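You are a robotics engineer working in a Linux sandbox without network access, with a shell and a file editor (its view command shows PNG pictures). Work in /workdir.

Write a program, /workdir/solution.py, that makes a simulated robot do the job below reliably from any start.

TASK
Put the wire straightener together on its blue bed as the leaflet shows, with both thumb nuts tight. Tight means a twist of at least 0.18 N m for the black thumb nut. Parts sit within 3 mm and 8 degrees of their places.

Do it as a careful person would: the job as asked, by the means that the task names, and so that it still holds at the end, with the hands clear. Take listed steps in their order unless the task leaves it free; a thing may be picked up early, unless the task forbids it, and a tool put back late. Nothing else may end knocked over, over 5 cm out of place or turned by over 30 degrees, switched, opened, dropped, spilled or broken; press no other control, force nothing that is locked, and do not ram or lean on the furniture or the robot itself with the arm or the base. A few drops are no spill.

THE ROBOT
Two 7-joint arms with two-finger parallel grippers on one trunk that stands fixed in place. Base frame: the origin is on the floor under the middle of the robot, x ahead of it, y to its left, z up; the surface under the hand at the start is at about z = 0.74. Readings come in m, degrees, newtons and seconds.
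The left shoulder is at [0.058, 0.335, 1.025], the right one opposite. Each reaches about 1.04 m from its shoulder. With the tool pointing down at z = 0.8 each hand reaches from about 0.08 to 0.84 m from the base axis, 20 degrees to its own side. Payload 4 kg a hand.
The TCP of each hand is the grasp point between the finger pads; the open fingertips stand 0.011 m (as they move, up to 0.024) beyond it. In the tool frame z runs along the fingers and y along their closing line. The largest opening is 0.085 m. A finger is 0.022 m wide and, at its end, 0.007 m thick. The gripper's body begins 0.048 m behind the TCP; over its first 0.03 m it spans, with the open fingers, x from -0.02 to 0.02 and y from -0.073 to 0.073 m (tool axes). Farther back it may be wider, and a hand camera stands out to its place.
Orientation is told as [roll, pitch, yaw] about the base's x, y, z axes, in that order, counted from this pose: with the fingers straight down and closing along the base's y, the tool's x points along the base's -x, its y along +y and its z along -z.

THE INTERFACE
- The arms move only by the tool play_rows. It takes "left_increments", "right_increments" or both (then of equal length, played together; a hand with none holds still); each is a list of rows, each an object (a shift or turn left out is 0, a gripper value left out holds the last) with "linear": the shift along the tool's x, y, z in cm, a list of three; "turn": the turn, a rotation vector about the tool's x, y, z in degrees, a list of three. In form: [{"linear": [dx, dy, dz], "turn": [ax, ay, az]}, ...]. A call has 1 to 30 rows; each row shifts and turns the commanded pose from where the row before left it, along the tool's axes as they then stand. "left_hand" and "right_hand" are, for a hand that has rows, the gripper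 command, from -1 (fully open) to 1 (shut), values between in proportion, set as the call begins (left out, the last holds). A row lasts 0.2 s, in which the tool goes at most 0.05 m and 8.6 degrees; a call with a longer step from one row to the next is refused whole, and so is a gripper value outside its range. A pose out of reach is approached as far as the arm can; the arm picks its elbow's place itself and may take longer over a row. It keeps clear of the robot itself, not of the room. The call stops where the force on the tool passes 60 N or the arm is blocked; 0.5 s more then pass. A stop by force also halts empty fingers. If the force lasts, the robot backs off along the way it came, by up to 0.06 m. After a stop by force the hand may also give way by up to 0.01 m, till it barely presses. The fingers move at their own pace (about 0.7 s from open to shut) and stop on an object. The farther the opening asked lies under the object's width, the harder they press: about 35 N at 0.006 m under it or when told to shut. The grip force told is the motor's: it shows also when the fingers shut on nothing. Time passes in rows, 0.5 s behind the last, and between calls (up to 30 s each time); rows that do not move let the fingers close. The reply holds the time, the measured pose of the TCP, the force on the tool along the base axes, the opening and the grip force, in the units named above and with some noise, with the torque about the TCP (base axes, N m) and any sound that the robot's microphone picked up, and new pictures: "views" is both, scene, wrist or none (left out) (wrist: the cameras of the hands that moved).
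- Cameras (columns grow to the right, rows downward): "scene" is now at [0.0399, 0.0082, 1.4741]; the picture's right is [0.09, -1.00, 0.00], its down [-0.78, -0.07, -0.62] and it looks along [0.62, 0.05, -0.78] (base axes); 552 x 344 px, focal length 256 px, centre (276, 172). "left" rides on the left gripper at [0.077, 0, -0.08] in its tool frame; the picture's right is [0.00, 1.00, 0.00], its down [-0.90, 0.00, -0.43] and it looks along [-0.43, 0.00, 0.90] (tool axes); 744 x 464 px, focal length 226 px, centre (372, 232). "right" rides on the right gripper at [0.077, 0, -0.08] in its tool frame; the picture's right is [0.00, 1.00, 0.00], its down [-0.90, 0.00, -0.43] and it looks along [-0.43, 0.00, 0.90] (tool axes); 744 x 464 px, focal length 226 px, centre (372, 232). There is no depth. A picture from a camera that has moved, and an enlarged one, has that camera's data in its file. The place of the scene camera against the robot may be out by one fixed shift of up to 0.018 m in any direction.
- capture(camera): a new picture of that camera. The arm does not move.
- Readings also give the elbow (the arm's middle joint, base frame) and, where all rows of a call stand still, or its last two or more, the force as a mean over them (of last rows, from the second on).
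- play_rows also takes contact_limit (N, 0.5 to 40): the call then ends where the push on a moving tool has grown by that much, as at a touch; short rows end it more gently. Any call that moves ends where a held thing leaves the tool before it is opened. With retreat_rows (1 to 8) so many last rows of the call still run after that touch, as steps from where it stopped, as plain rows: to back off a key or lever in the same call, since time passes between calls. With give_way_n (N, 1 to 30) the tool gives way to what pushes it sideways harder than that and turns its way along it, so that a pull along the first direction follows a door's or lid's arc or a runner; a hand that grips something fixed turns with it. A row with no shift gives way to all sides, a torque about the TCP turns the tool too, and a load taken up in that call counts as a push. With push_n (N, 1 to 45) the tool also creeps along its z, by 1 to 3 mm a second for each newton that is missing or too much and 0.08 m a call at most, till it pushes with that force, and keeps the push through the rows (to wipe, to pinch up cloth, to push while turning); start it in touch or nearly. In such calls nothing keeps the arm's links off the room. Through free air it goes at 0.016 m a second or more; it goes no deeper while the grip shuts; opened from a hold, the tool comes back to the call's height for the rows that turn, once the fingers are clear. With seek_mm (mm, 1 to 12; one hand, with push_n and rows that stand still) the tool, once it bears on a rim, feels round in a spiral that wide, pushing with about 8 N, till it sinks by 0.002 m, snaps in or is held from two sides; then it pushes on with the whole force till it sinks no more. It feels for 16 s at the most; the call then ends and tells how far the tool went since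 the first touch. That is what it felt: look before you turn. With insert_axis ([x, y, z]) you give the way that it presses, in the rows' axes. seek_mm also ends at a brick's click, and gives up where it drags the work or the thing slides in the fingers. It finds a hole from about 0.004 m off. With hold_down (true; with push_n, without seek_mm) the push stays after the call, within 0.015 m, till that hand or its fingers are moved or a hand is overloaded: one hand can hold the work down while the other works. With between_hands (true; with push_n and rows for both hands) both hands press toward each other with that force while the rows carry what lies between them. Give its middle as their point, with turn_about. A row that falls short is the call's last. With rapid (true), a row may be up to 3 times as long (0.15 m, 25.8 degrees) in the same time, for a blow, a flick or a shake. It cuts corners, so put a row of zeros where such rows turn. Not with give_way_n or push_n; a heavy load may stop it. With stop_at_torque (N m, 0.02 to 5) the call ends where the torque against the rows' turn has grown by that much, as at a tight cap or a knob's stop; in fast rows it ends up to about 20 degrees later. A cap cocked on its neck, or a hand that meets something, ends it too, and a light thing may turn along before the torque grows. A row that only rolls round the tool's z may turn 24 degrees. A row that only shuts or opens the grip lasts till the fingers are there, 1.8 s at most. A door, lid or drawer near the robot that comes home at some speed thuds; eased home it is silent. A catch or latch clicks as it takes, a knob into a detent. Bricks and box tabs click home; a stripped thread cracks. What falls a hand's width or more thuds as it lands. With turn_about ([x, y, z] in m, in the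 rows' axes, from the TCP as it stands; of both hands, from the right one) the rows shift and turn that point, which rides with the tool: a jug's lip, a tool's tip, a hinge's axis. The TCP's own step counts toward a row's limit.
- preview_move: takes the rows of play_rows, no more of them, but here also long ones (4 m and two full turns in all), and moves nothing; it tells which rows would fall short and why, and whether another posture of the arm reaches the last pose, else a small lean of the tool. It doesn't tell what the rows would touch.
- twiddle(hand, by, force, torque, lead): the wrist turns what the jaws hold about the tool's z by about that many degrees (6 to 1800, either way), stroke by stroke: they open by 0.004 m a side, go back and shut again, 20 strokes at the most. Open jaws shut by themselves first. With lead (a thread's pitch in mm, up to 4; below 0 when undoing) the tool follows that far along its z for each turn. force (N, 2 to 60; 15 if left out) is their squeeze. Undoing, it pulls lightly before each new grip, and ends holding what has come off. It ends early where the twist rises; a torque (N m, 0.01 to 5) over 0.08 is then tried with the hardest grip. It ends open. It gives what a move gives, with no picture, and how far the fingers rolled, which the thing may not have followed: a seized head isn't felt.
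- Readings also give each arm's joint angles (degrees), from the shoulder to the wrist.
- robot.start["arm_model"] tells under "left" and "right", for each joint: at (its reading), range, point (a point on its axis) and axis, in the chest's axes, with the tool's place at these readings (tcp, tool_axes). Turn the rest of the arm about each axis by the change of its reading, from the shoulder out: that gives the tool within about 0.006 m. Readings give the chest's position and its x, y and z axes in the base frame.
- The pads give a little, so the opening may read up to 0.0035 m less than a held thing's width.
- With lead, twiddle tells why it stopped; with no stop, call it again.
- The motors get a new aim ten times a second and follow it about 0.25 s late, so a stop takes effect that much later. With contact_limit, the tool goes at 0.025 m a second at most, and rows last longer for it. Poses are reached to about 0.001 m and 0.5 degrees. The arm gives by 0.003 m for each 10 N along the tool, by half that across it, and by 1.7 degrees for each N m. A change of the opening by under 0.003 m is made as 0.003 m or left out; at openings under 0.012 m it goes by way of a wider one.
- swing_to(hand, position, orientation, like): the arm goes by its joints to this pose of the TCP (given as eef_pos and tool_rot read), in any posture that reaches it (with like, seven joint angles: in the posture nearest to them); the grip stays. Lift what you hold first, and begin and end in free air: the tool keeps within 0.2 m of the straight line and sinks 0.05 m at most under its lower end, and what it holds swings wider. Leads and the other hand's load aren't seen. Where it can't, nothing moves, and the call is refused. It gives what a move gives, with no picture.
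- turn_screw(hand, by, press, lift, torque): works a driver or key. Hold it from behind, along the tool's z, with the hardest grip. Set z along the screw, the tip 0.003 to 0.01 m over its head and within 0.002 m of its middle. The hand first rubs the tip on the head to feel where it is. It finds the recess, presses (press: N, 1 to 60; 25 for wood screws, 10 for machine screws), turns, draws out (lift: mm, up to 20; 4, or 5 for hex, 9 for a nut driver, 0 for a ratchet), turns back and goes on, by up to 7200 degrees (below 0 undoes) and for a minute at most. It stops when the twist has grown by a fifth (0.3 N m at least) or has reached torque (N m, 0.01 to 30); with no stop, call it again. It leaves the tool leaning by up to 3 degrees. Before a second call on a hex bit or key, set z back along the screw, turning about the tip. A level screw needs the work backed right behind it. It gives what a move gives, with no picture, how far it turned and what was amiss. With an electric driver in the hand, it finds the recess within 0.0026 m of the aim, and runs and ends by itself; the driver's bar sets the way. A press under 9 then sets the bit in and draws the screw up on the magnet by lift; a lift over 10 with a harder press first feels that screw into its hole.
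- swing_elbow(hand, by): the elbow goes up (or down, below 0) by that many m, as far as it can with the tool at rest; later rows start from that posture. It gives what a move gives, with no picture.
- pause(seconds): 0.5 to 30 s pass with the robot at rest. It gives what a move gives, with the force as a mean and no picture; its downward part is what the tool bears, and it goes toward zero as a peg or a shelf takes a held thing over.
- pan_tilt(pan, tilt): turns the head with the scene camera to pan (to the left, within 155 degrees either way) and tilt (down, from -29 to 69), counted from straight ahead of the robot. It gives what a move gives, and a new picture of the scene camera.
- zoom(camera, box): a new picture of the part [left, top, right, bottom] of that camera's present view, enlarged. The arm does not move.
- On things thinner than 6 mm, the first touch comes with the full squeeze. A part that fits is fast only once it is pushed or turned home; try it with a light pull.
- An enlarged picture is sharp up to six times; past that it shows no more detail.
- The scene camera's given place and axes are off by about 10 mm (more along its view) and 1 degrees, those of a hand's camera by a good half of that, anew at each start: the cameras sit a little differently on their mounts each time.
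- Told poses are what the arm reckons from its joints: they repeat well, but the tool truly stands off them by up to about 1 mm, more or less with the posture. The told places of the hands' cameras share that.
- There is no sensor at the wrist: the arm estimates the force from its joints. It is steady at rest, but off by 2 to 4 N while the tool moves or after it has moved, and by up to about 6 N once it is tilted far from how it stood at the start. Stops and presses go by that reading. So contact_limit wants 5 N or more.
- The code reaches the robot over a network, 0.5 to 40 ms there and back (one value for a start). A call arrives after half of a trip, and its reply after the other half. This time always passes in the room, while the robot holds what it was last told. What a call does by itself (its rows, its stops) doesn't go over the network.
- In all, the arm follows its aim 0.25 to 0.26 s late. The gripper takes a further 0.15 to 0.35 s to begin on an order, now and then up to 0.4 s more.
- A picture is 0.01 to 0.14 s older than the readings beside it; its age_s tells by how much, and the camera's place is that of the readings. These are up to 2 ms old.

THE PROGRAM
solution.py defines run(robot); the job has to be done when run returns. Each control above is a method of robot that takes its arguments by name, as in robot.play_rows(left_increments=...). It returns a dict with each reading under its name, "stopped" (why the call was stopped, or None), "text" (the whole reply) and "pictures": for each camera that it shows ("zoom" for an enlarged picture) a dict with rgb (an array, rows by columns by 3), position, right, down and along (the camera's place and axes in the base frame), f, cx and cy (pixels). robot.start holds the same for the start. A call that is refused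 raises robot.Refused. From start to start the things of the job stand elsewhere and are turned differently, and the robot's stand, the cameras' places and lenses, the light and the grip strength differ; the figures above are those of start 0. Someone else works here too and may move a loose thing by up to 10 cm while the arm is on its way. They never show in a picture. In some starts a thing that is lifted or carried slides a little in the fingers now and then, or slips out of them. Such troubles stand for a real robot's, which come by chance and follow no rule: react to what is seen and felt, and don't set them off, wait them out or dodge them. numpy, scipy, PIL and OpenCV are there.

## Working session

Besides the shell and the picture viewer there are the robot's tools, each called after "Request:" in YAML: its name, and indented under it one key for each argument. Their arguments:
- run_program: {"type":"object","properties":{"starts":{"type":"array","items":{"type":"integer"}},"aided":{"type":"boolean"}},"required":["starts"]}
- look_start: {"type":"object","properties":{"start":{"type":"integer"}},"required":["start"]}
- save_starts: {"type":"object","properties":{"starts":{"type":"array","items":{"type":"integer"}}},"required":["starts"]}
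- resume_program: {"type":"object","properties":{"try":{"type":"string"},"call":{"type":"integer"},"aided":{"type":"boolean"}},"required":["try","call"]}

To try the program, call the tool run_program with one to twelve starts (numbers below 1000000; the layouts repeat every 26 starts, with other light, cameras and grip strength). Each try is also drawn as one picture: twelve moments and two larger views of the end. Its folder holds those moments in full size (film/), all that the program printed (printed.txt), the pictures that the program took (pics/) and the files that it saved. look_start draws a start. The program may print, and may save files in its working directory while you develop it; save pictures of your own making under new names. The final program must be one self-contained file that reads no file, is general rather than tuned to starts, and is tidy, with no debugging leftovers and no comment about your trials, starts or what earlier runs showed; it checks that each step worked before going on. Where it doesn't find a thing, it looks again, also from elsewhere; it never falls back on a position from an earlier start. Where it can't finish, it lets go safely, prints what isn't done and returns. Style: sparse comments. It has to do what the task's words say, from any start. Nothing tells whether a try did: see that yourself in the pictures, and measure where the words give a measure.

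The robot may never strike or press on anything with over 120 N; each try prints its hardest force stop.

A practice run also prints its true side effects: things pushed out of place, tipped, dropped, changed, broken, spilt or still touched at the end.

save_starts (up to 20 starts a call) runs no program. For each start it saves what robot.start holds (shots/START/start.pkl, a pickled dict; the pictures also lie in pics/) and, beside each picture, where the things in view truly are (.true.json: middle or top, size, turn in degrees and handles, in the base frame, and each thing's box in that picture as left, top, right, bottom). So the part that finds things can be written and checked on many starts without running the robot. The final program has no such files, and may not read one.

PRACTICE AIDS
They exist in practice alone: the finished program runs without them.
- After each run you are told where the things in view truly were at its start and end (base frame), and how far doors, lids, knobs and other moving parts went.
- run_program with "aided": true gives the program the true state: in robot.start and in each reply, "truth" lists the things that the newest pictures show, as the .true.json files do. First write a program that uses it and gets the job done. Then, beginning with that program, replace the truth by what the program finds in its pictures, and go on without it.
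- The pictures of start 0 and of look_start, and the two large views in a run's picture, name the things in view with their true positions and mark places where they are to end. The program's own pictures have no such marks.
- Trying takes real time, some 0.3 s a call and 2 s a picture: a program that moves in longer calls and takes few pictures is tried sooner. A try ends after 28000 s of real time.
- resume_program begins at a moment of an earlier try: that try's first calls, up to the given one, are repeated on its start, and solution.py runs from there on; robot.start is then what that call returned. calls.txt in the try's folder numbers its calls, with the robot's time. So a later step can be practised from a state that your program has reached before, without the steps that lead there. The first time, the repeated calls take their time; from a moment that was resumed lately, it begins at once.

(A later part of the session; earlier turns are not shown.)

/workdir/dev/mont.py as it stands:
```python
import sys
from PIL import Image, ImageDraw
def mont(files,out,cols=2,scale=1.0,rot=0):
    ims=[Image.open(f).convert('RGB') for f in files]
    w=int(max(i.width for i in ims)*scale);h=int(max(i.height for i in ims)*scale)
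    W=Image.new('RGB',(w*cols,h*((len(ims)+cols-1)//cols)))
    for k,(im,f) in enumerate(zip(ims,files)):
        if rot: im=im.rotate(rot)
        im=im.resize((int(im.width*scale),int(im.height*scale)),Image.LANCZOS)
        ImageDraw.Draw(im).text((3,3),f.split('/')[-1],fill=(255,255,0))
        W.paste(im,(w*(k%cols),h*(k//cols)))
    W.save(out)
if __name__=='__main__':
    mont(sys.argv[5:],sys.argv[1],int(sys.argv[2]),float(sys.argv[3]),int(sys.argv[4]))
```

View /tmp/ma.png

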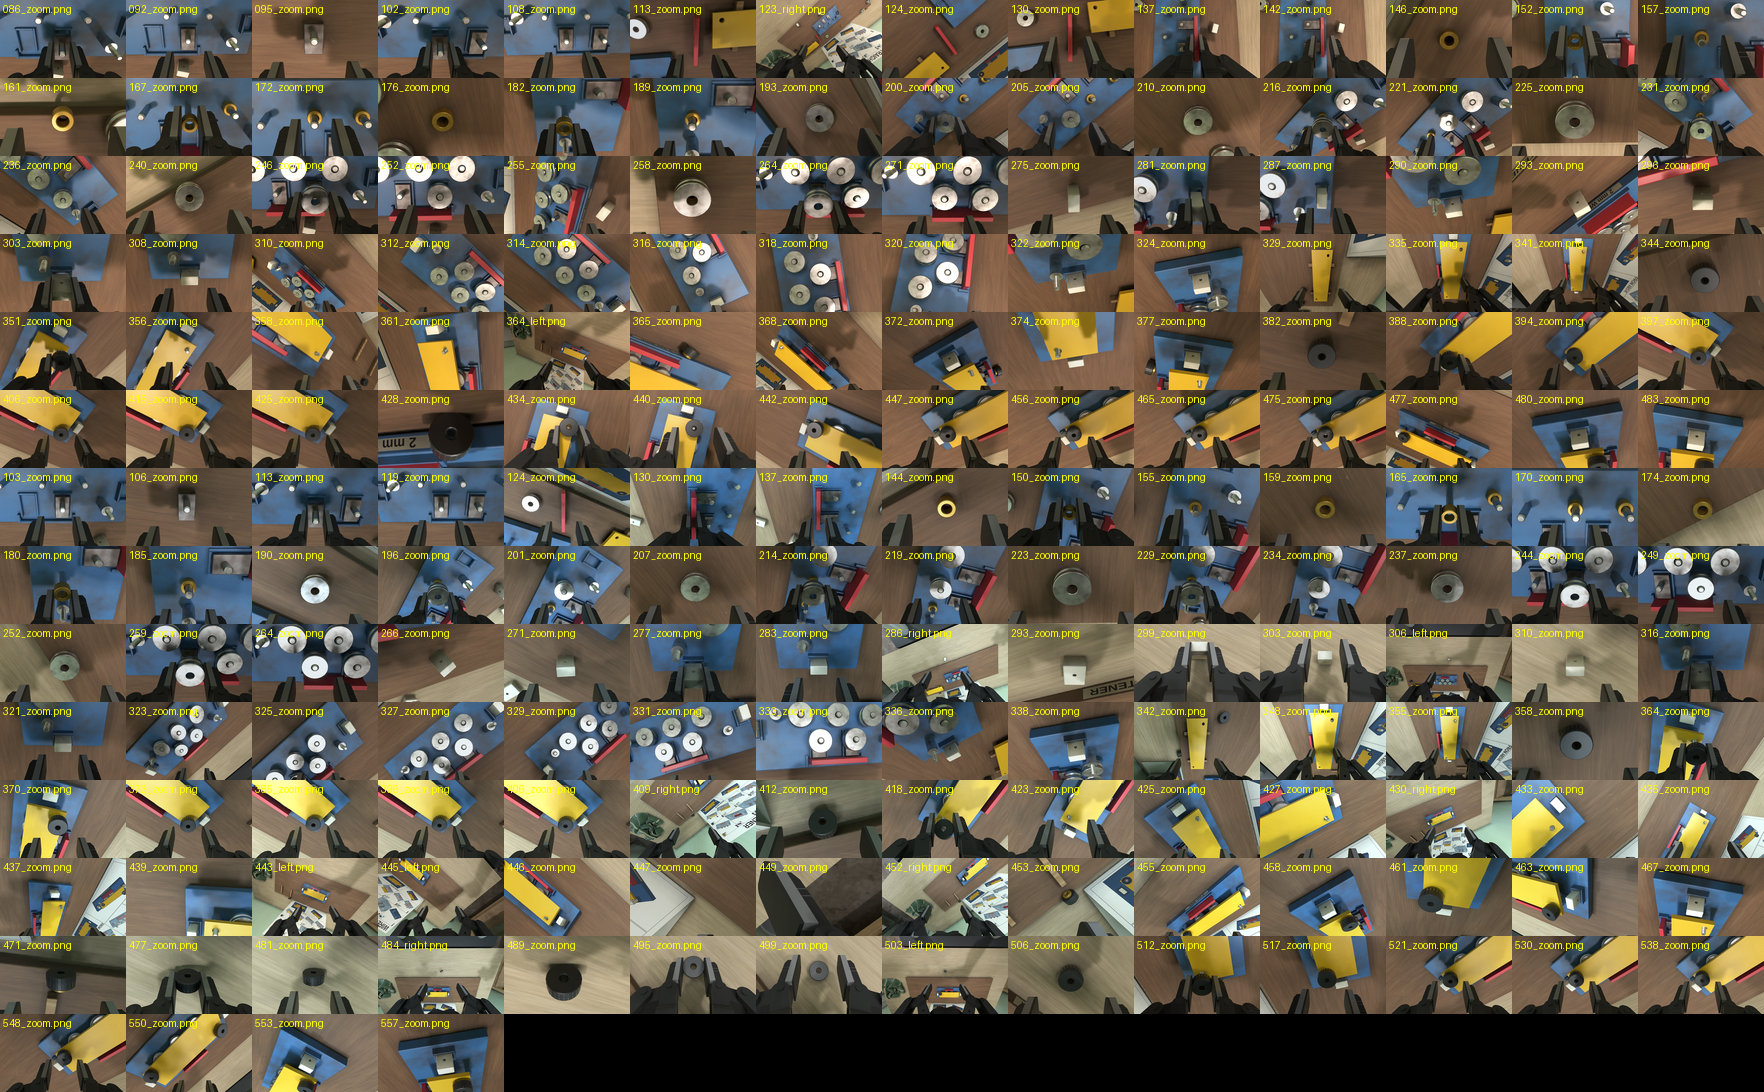

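View /tmp/mb.png

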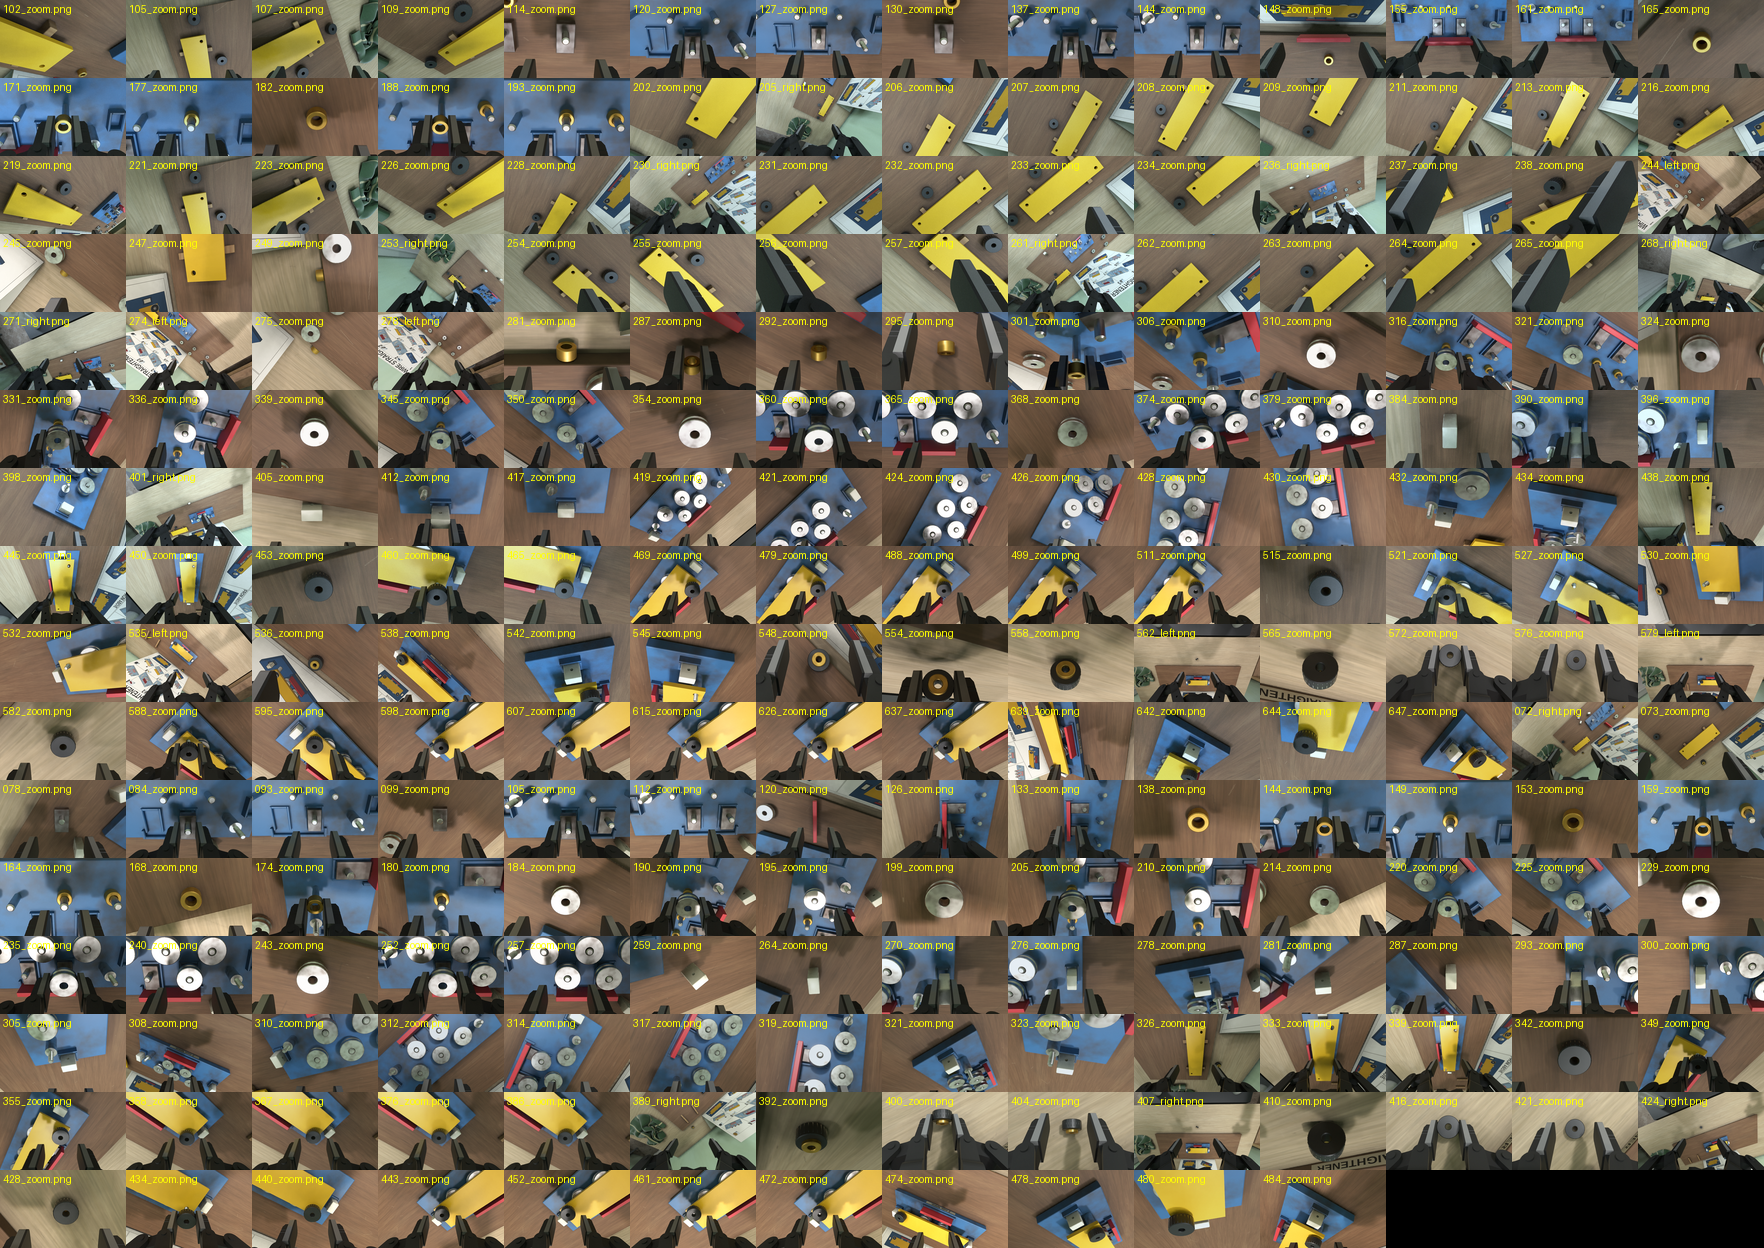

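View /tmp/mc.png

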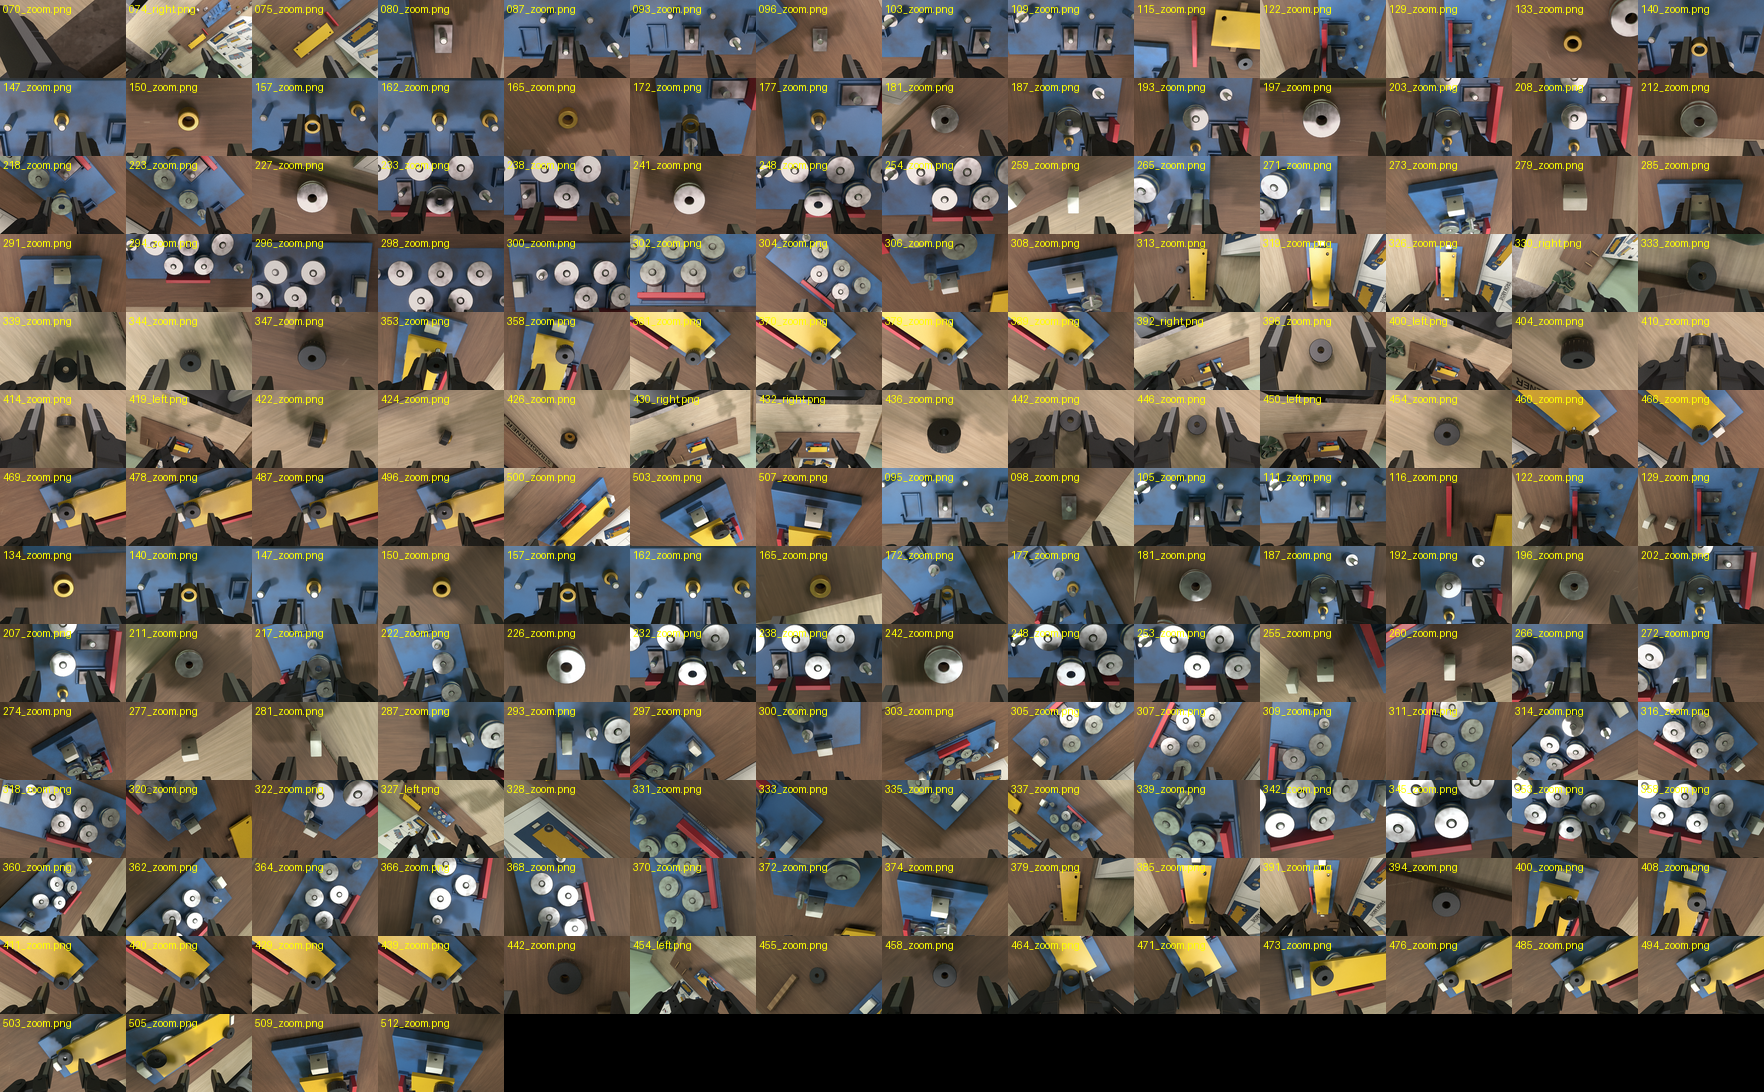

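View /tmp/md.png

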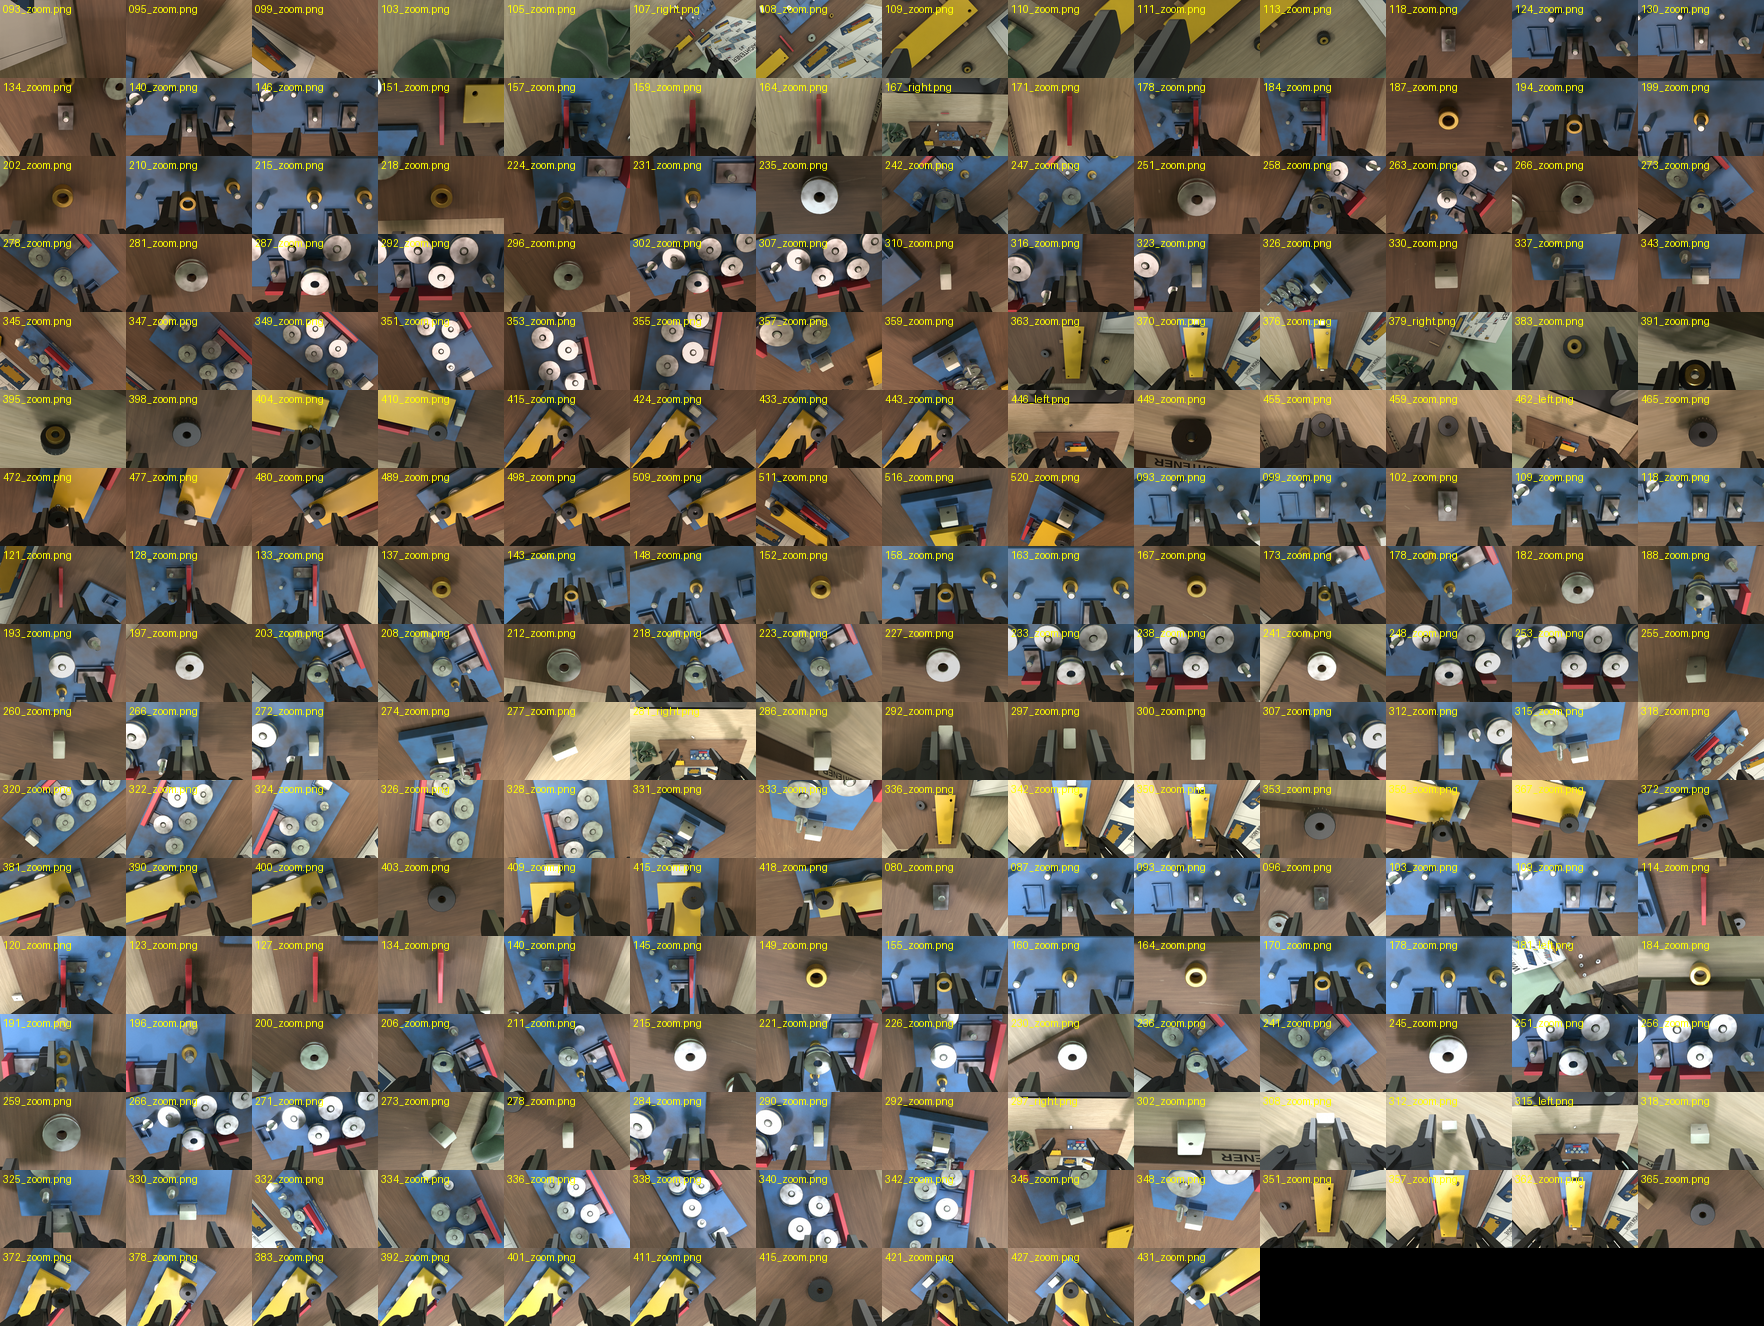

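```bash
cd /workdir && python3 dev/mont.py /tmp/n.png 3 0.75 0 runs/044_start30/pics/521_zoom.png runs/044_start32/pics/418_zoom.png runs/044_start33/pics/351_zoom.png runs/044_start30/pics/527_zoom.png runs/044_start32/pics/423_zoom.png runs/044_start33/pics/356_zoom.png; sed -n '/def let_go/,/def lose/p;/def lower/,/def is_home/p' solution.py
```

```text
    def let_go(self):
        load, self.load = self.load, None
        load.arm.grip(load.width + 2 * load.gap)
        load.arm.move(shifted(load.arm.aim, -0.045 * approach(load.arm.aim)), 0.012)

    def lose(self):
    def lower(self, goal, entry):
        """Lets the held part down to a tool pose, feeling for the way in if it catches; tells whether it's in."""
        def short():
            return (arm.tool - goal)[2, 3] / MM

        arm = self.load.arm
        arm.move(shifted(goal, EZ * (entry + 3) * MM))
        arm.move(shifted(goal, -EZ * (3 if self.load.thing.kind == "nut" else 1) * MM), 0.003, contact_limit=8)
        if 2.5 < short() < entry + 4 and self.load.present:
            arm.play([{}] * 3, push_n=10, seek_mm=2.5, insert_axis=(-arm.tool[2, :3]).tolist())
        return short() < max(2.5, entry - 10)

    def insert(self, step, move):
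        """Brings the held part to its seat and checks it there."""
        load, arm, thing = self.load, self.load.arm, self.load.thing
        play = 1.4 * MM * (step.kind == "block")  # a block goes in behind its stop and is then pushed up to it
        place = shifted(inv(self.bed.at) @ move.at, -EX * play)
        entry = step.entry + step.place[2] - (apply(place, thing.shape.middle) - thing.shape.middle)[2] / MM
        for _ in range(3):
            arrived = self.carry(shifted(self.bed.at @ place, EZ * (entry + 5) * MM))
            mouth = self.seat(step)[:3, 3] + EZ * step.entry * MM
            shot = arrived and arm.snap(around(mouth, thing.shape.radius + 0.03))
            if not load.present and np.linalg.norm((arm.tool - move.put.tool)[:2, 3]) < 0.015:
                return self.release(step)
            if not arrived:
                return self.set_down()
            measured = load.measure(shot, self.things)
            if not self.track_bed(shot, [thing]):
                self.set_down()
                return self.survey()
            goal = load.tool_for(self.bed.at @ place)
            (gap,), _ = room_for(goal[None], load.width, self.terrain(), -0.5)
            if not (measured and gap and arm.strain(goal[None])[0] < np.inf):
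                return self.set_down()
            load.gap = gap
            if self.lower(goal, entry):
                if play and load.present:
                    arm.move(shifted(arm.aim, self.bed.at[:3, 0] * 1.5 * play))
                return self.release(step)
            if not (load.present and arm.ease_up(0.012)):
                return self.release(step)
        self.set_down()
        self.review()

    def release(self, step):
        arm = self.load.arm
        self.let_go()
        if not self.seated(step, arm):
            self.search(self.seat(step)[:3, 3], step.kind)
            self.review()

    def is_home(self, step, off):
```

View /tmp/n.png

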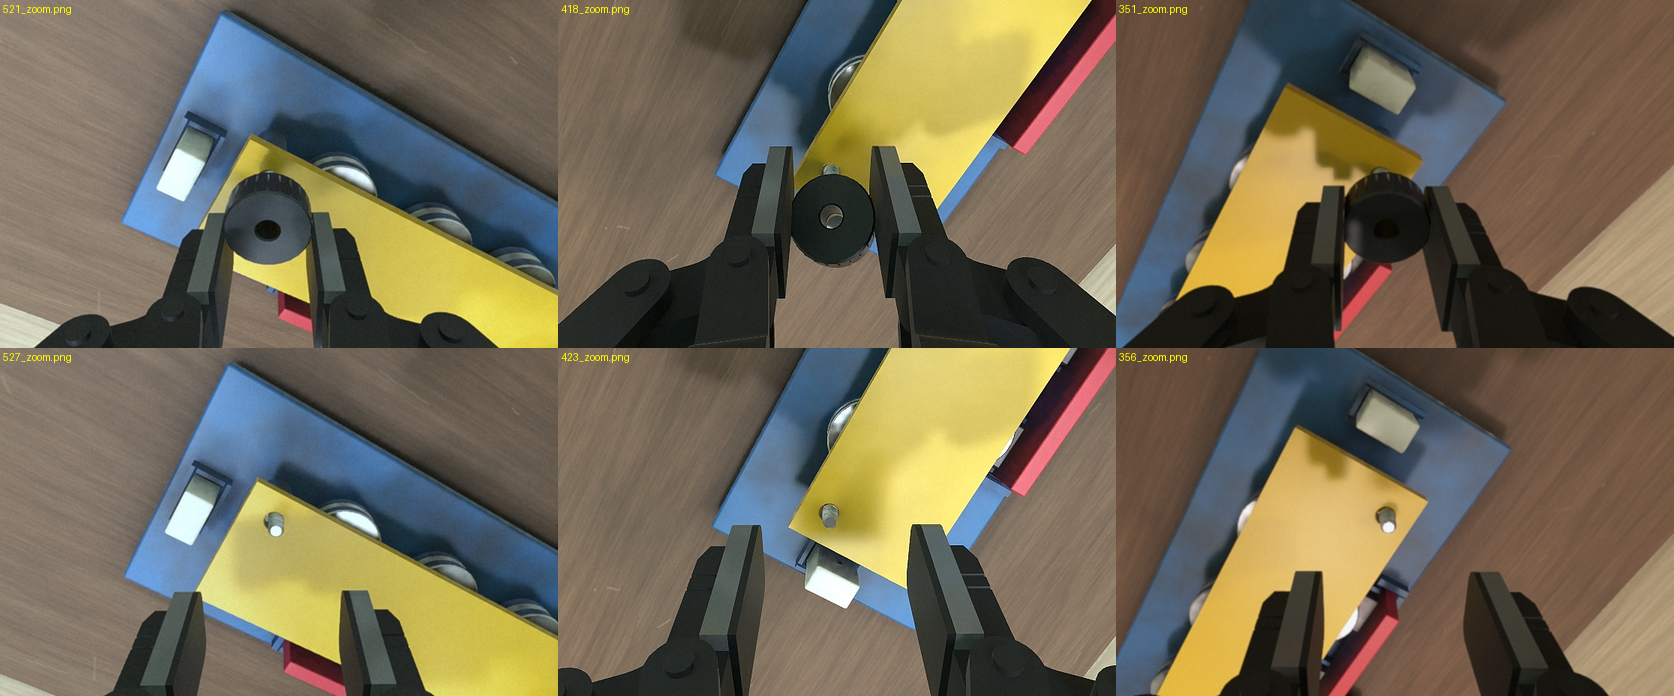

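```bash
cd /workdir && cmp solution.py runs/046_start35/solution.py && echo same; grep -n "open(\|truth\|pickle\|\.save(\|imwrite" solution.py; grep -n "^import\|^from" solution.py; grep -n "#" solution.py | grep -i "start [0-9]\|trial run\|earlier\|debug"; grep -c "print(" solution.py
```

```text
same
5:import collections
6:import contextlib
7:import copy
8:import functools
9:import itertools
11:import cv2
12:import numpy as np
13:from scipy.optimize import least_squares
14:from scipy.spatial.transform import Rotation
4
```

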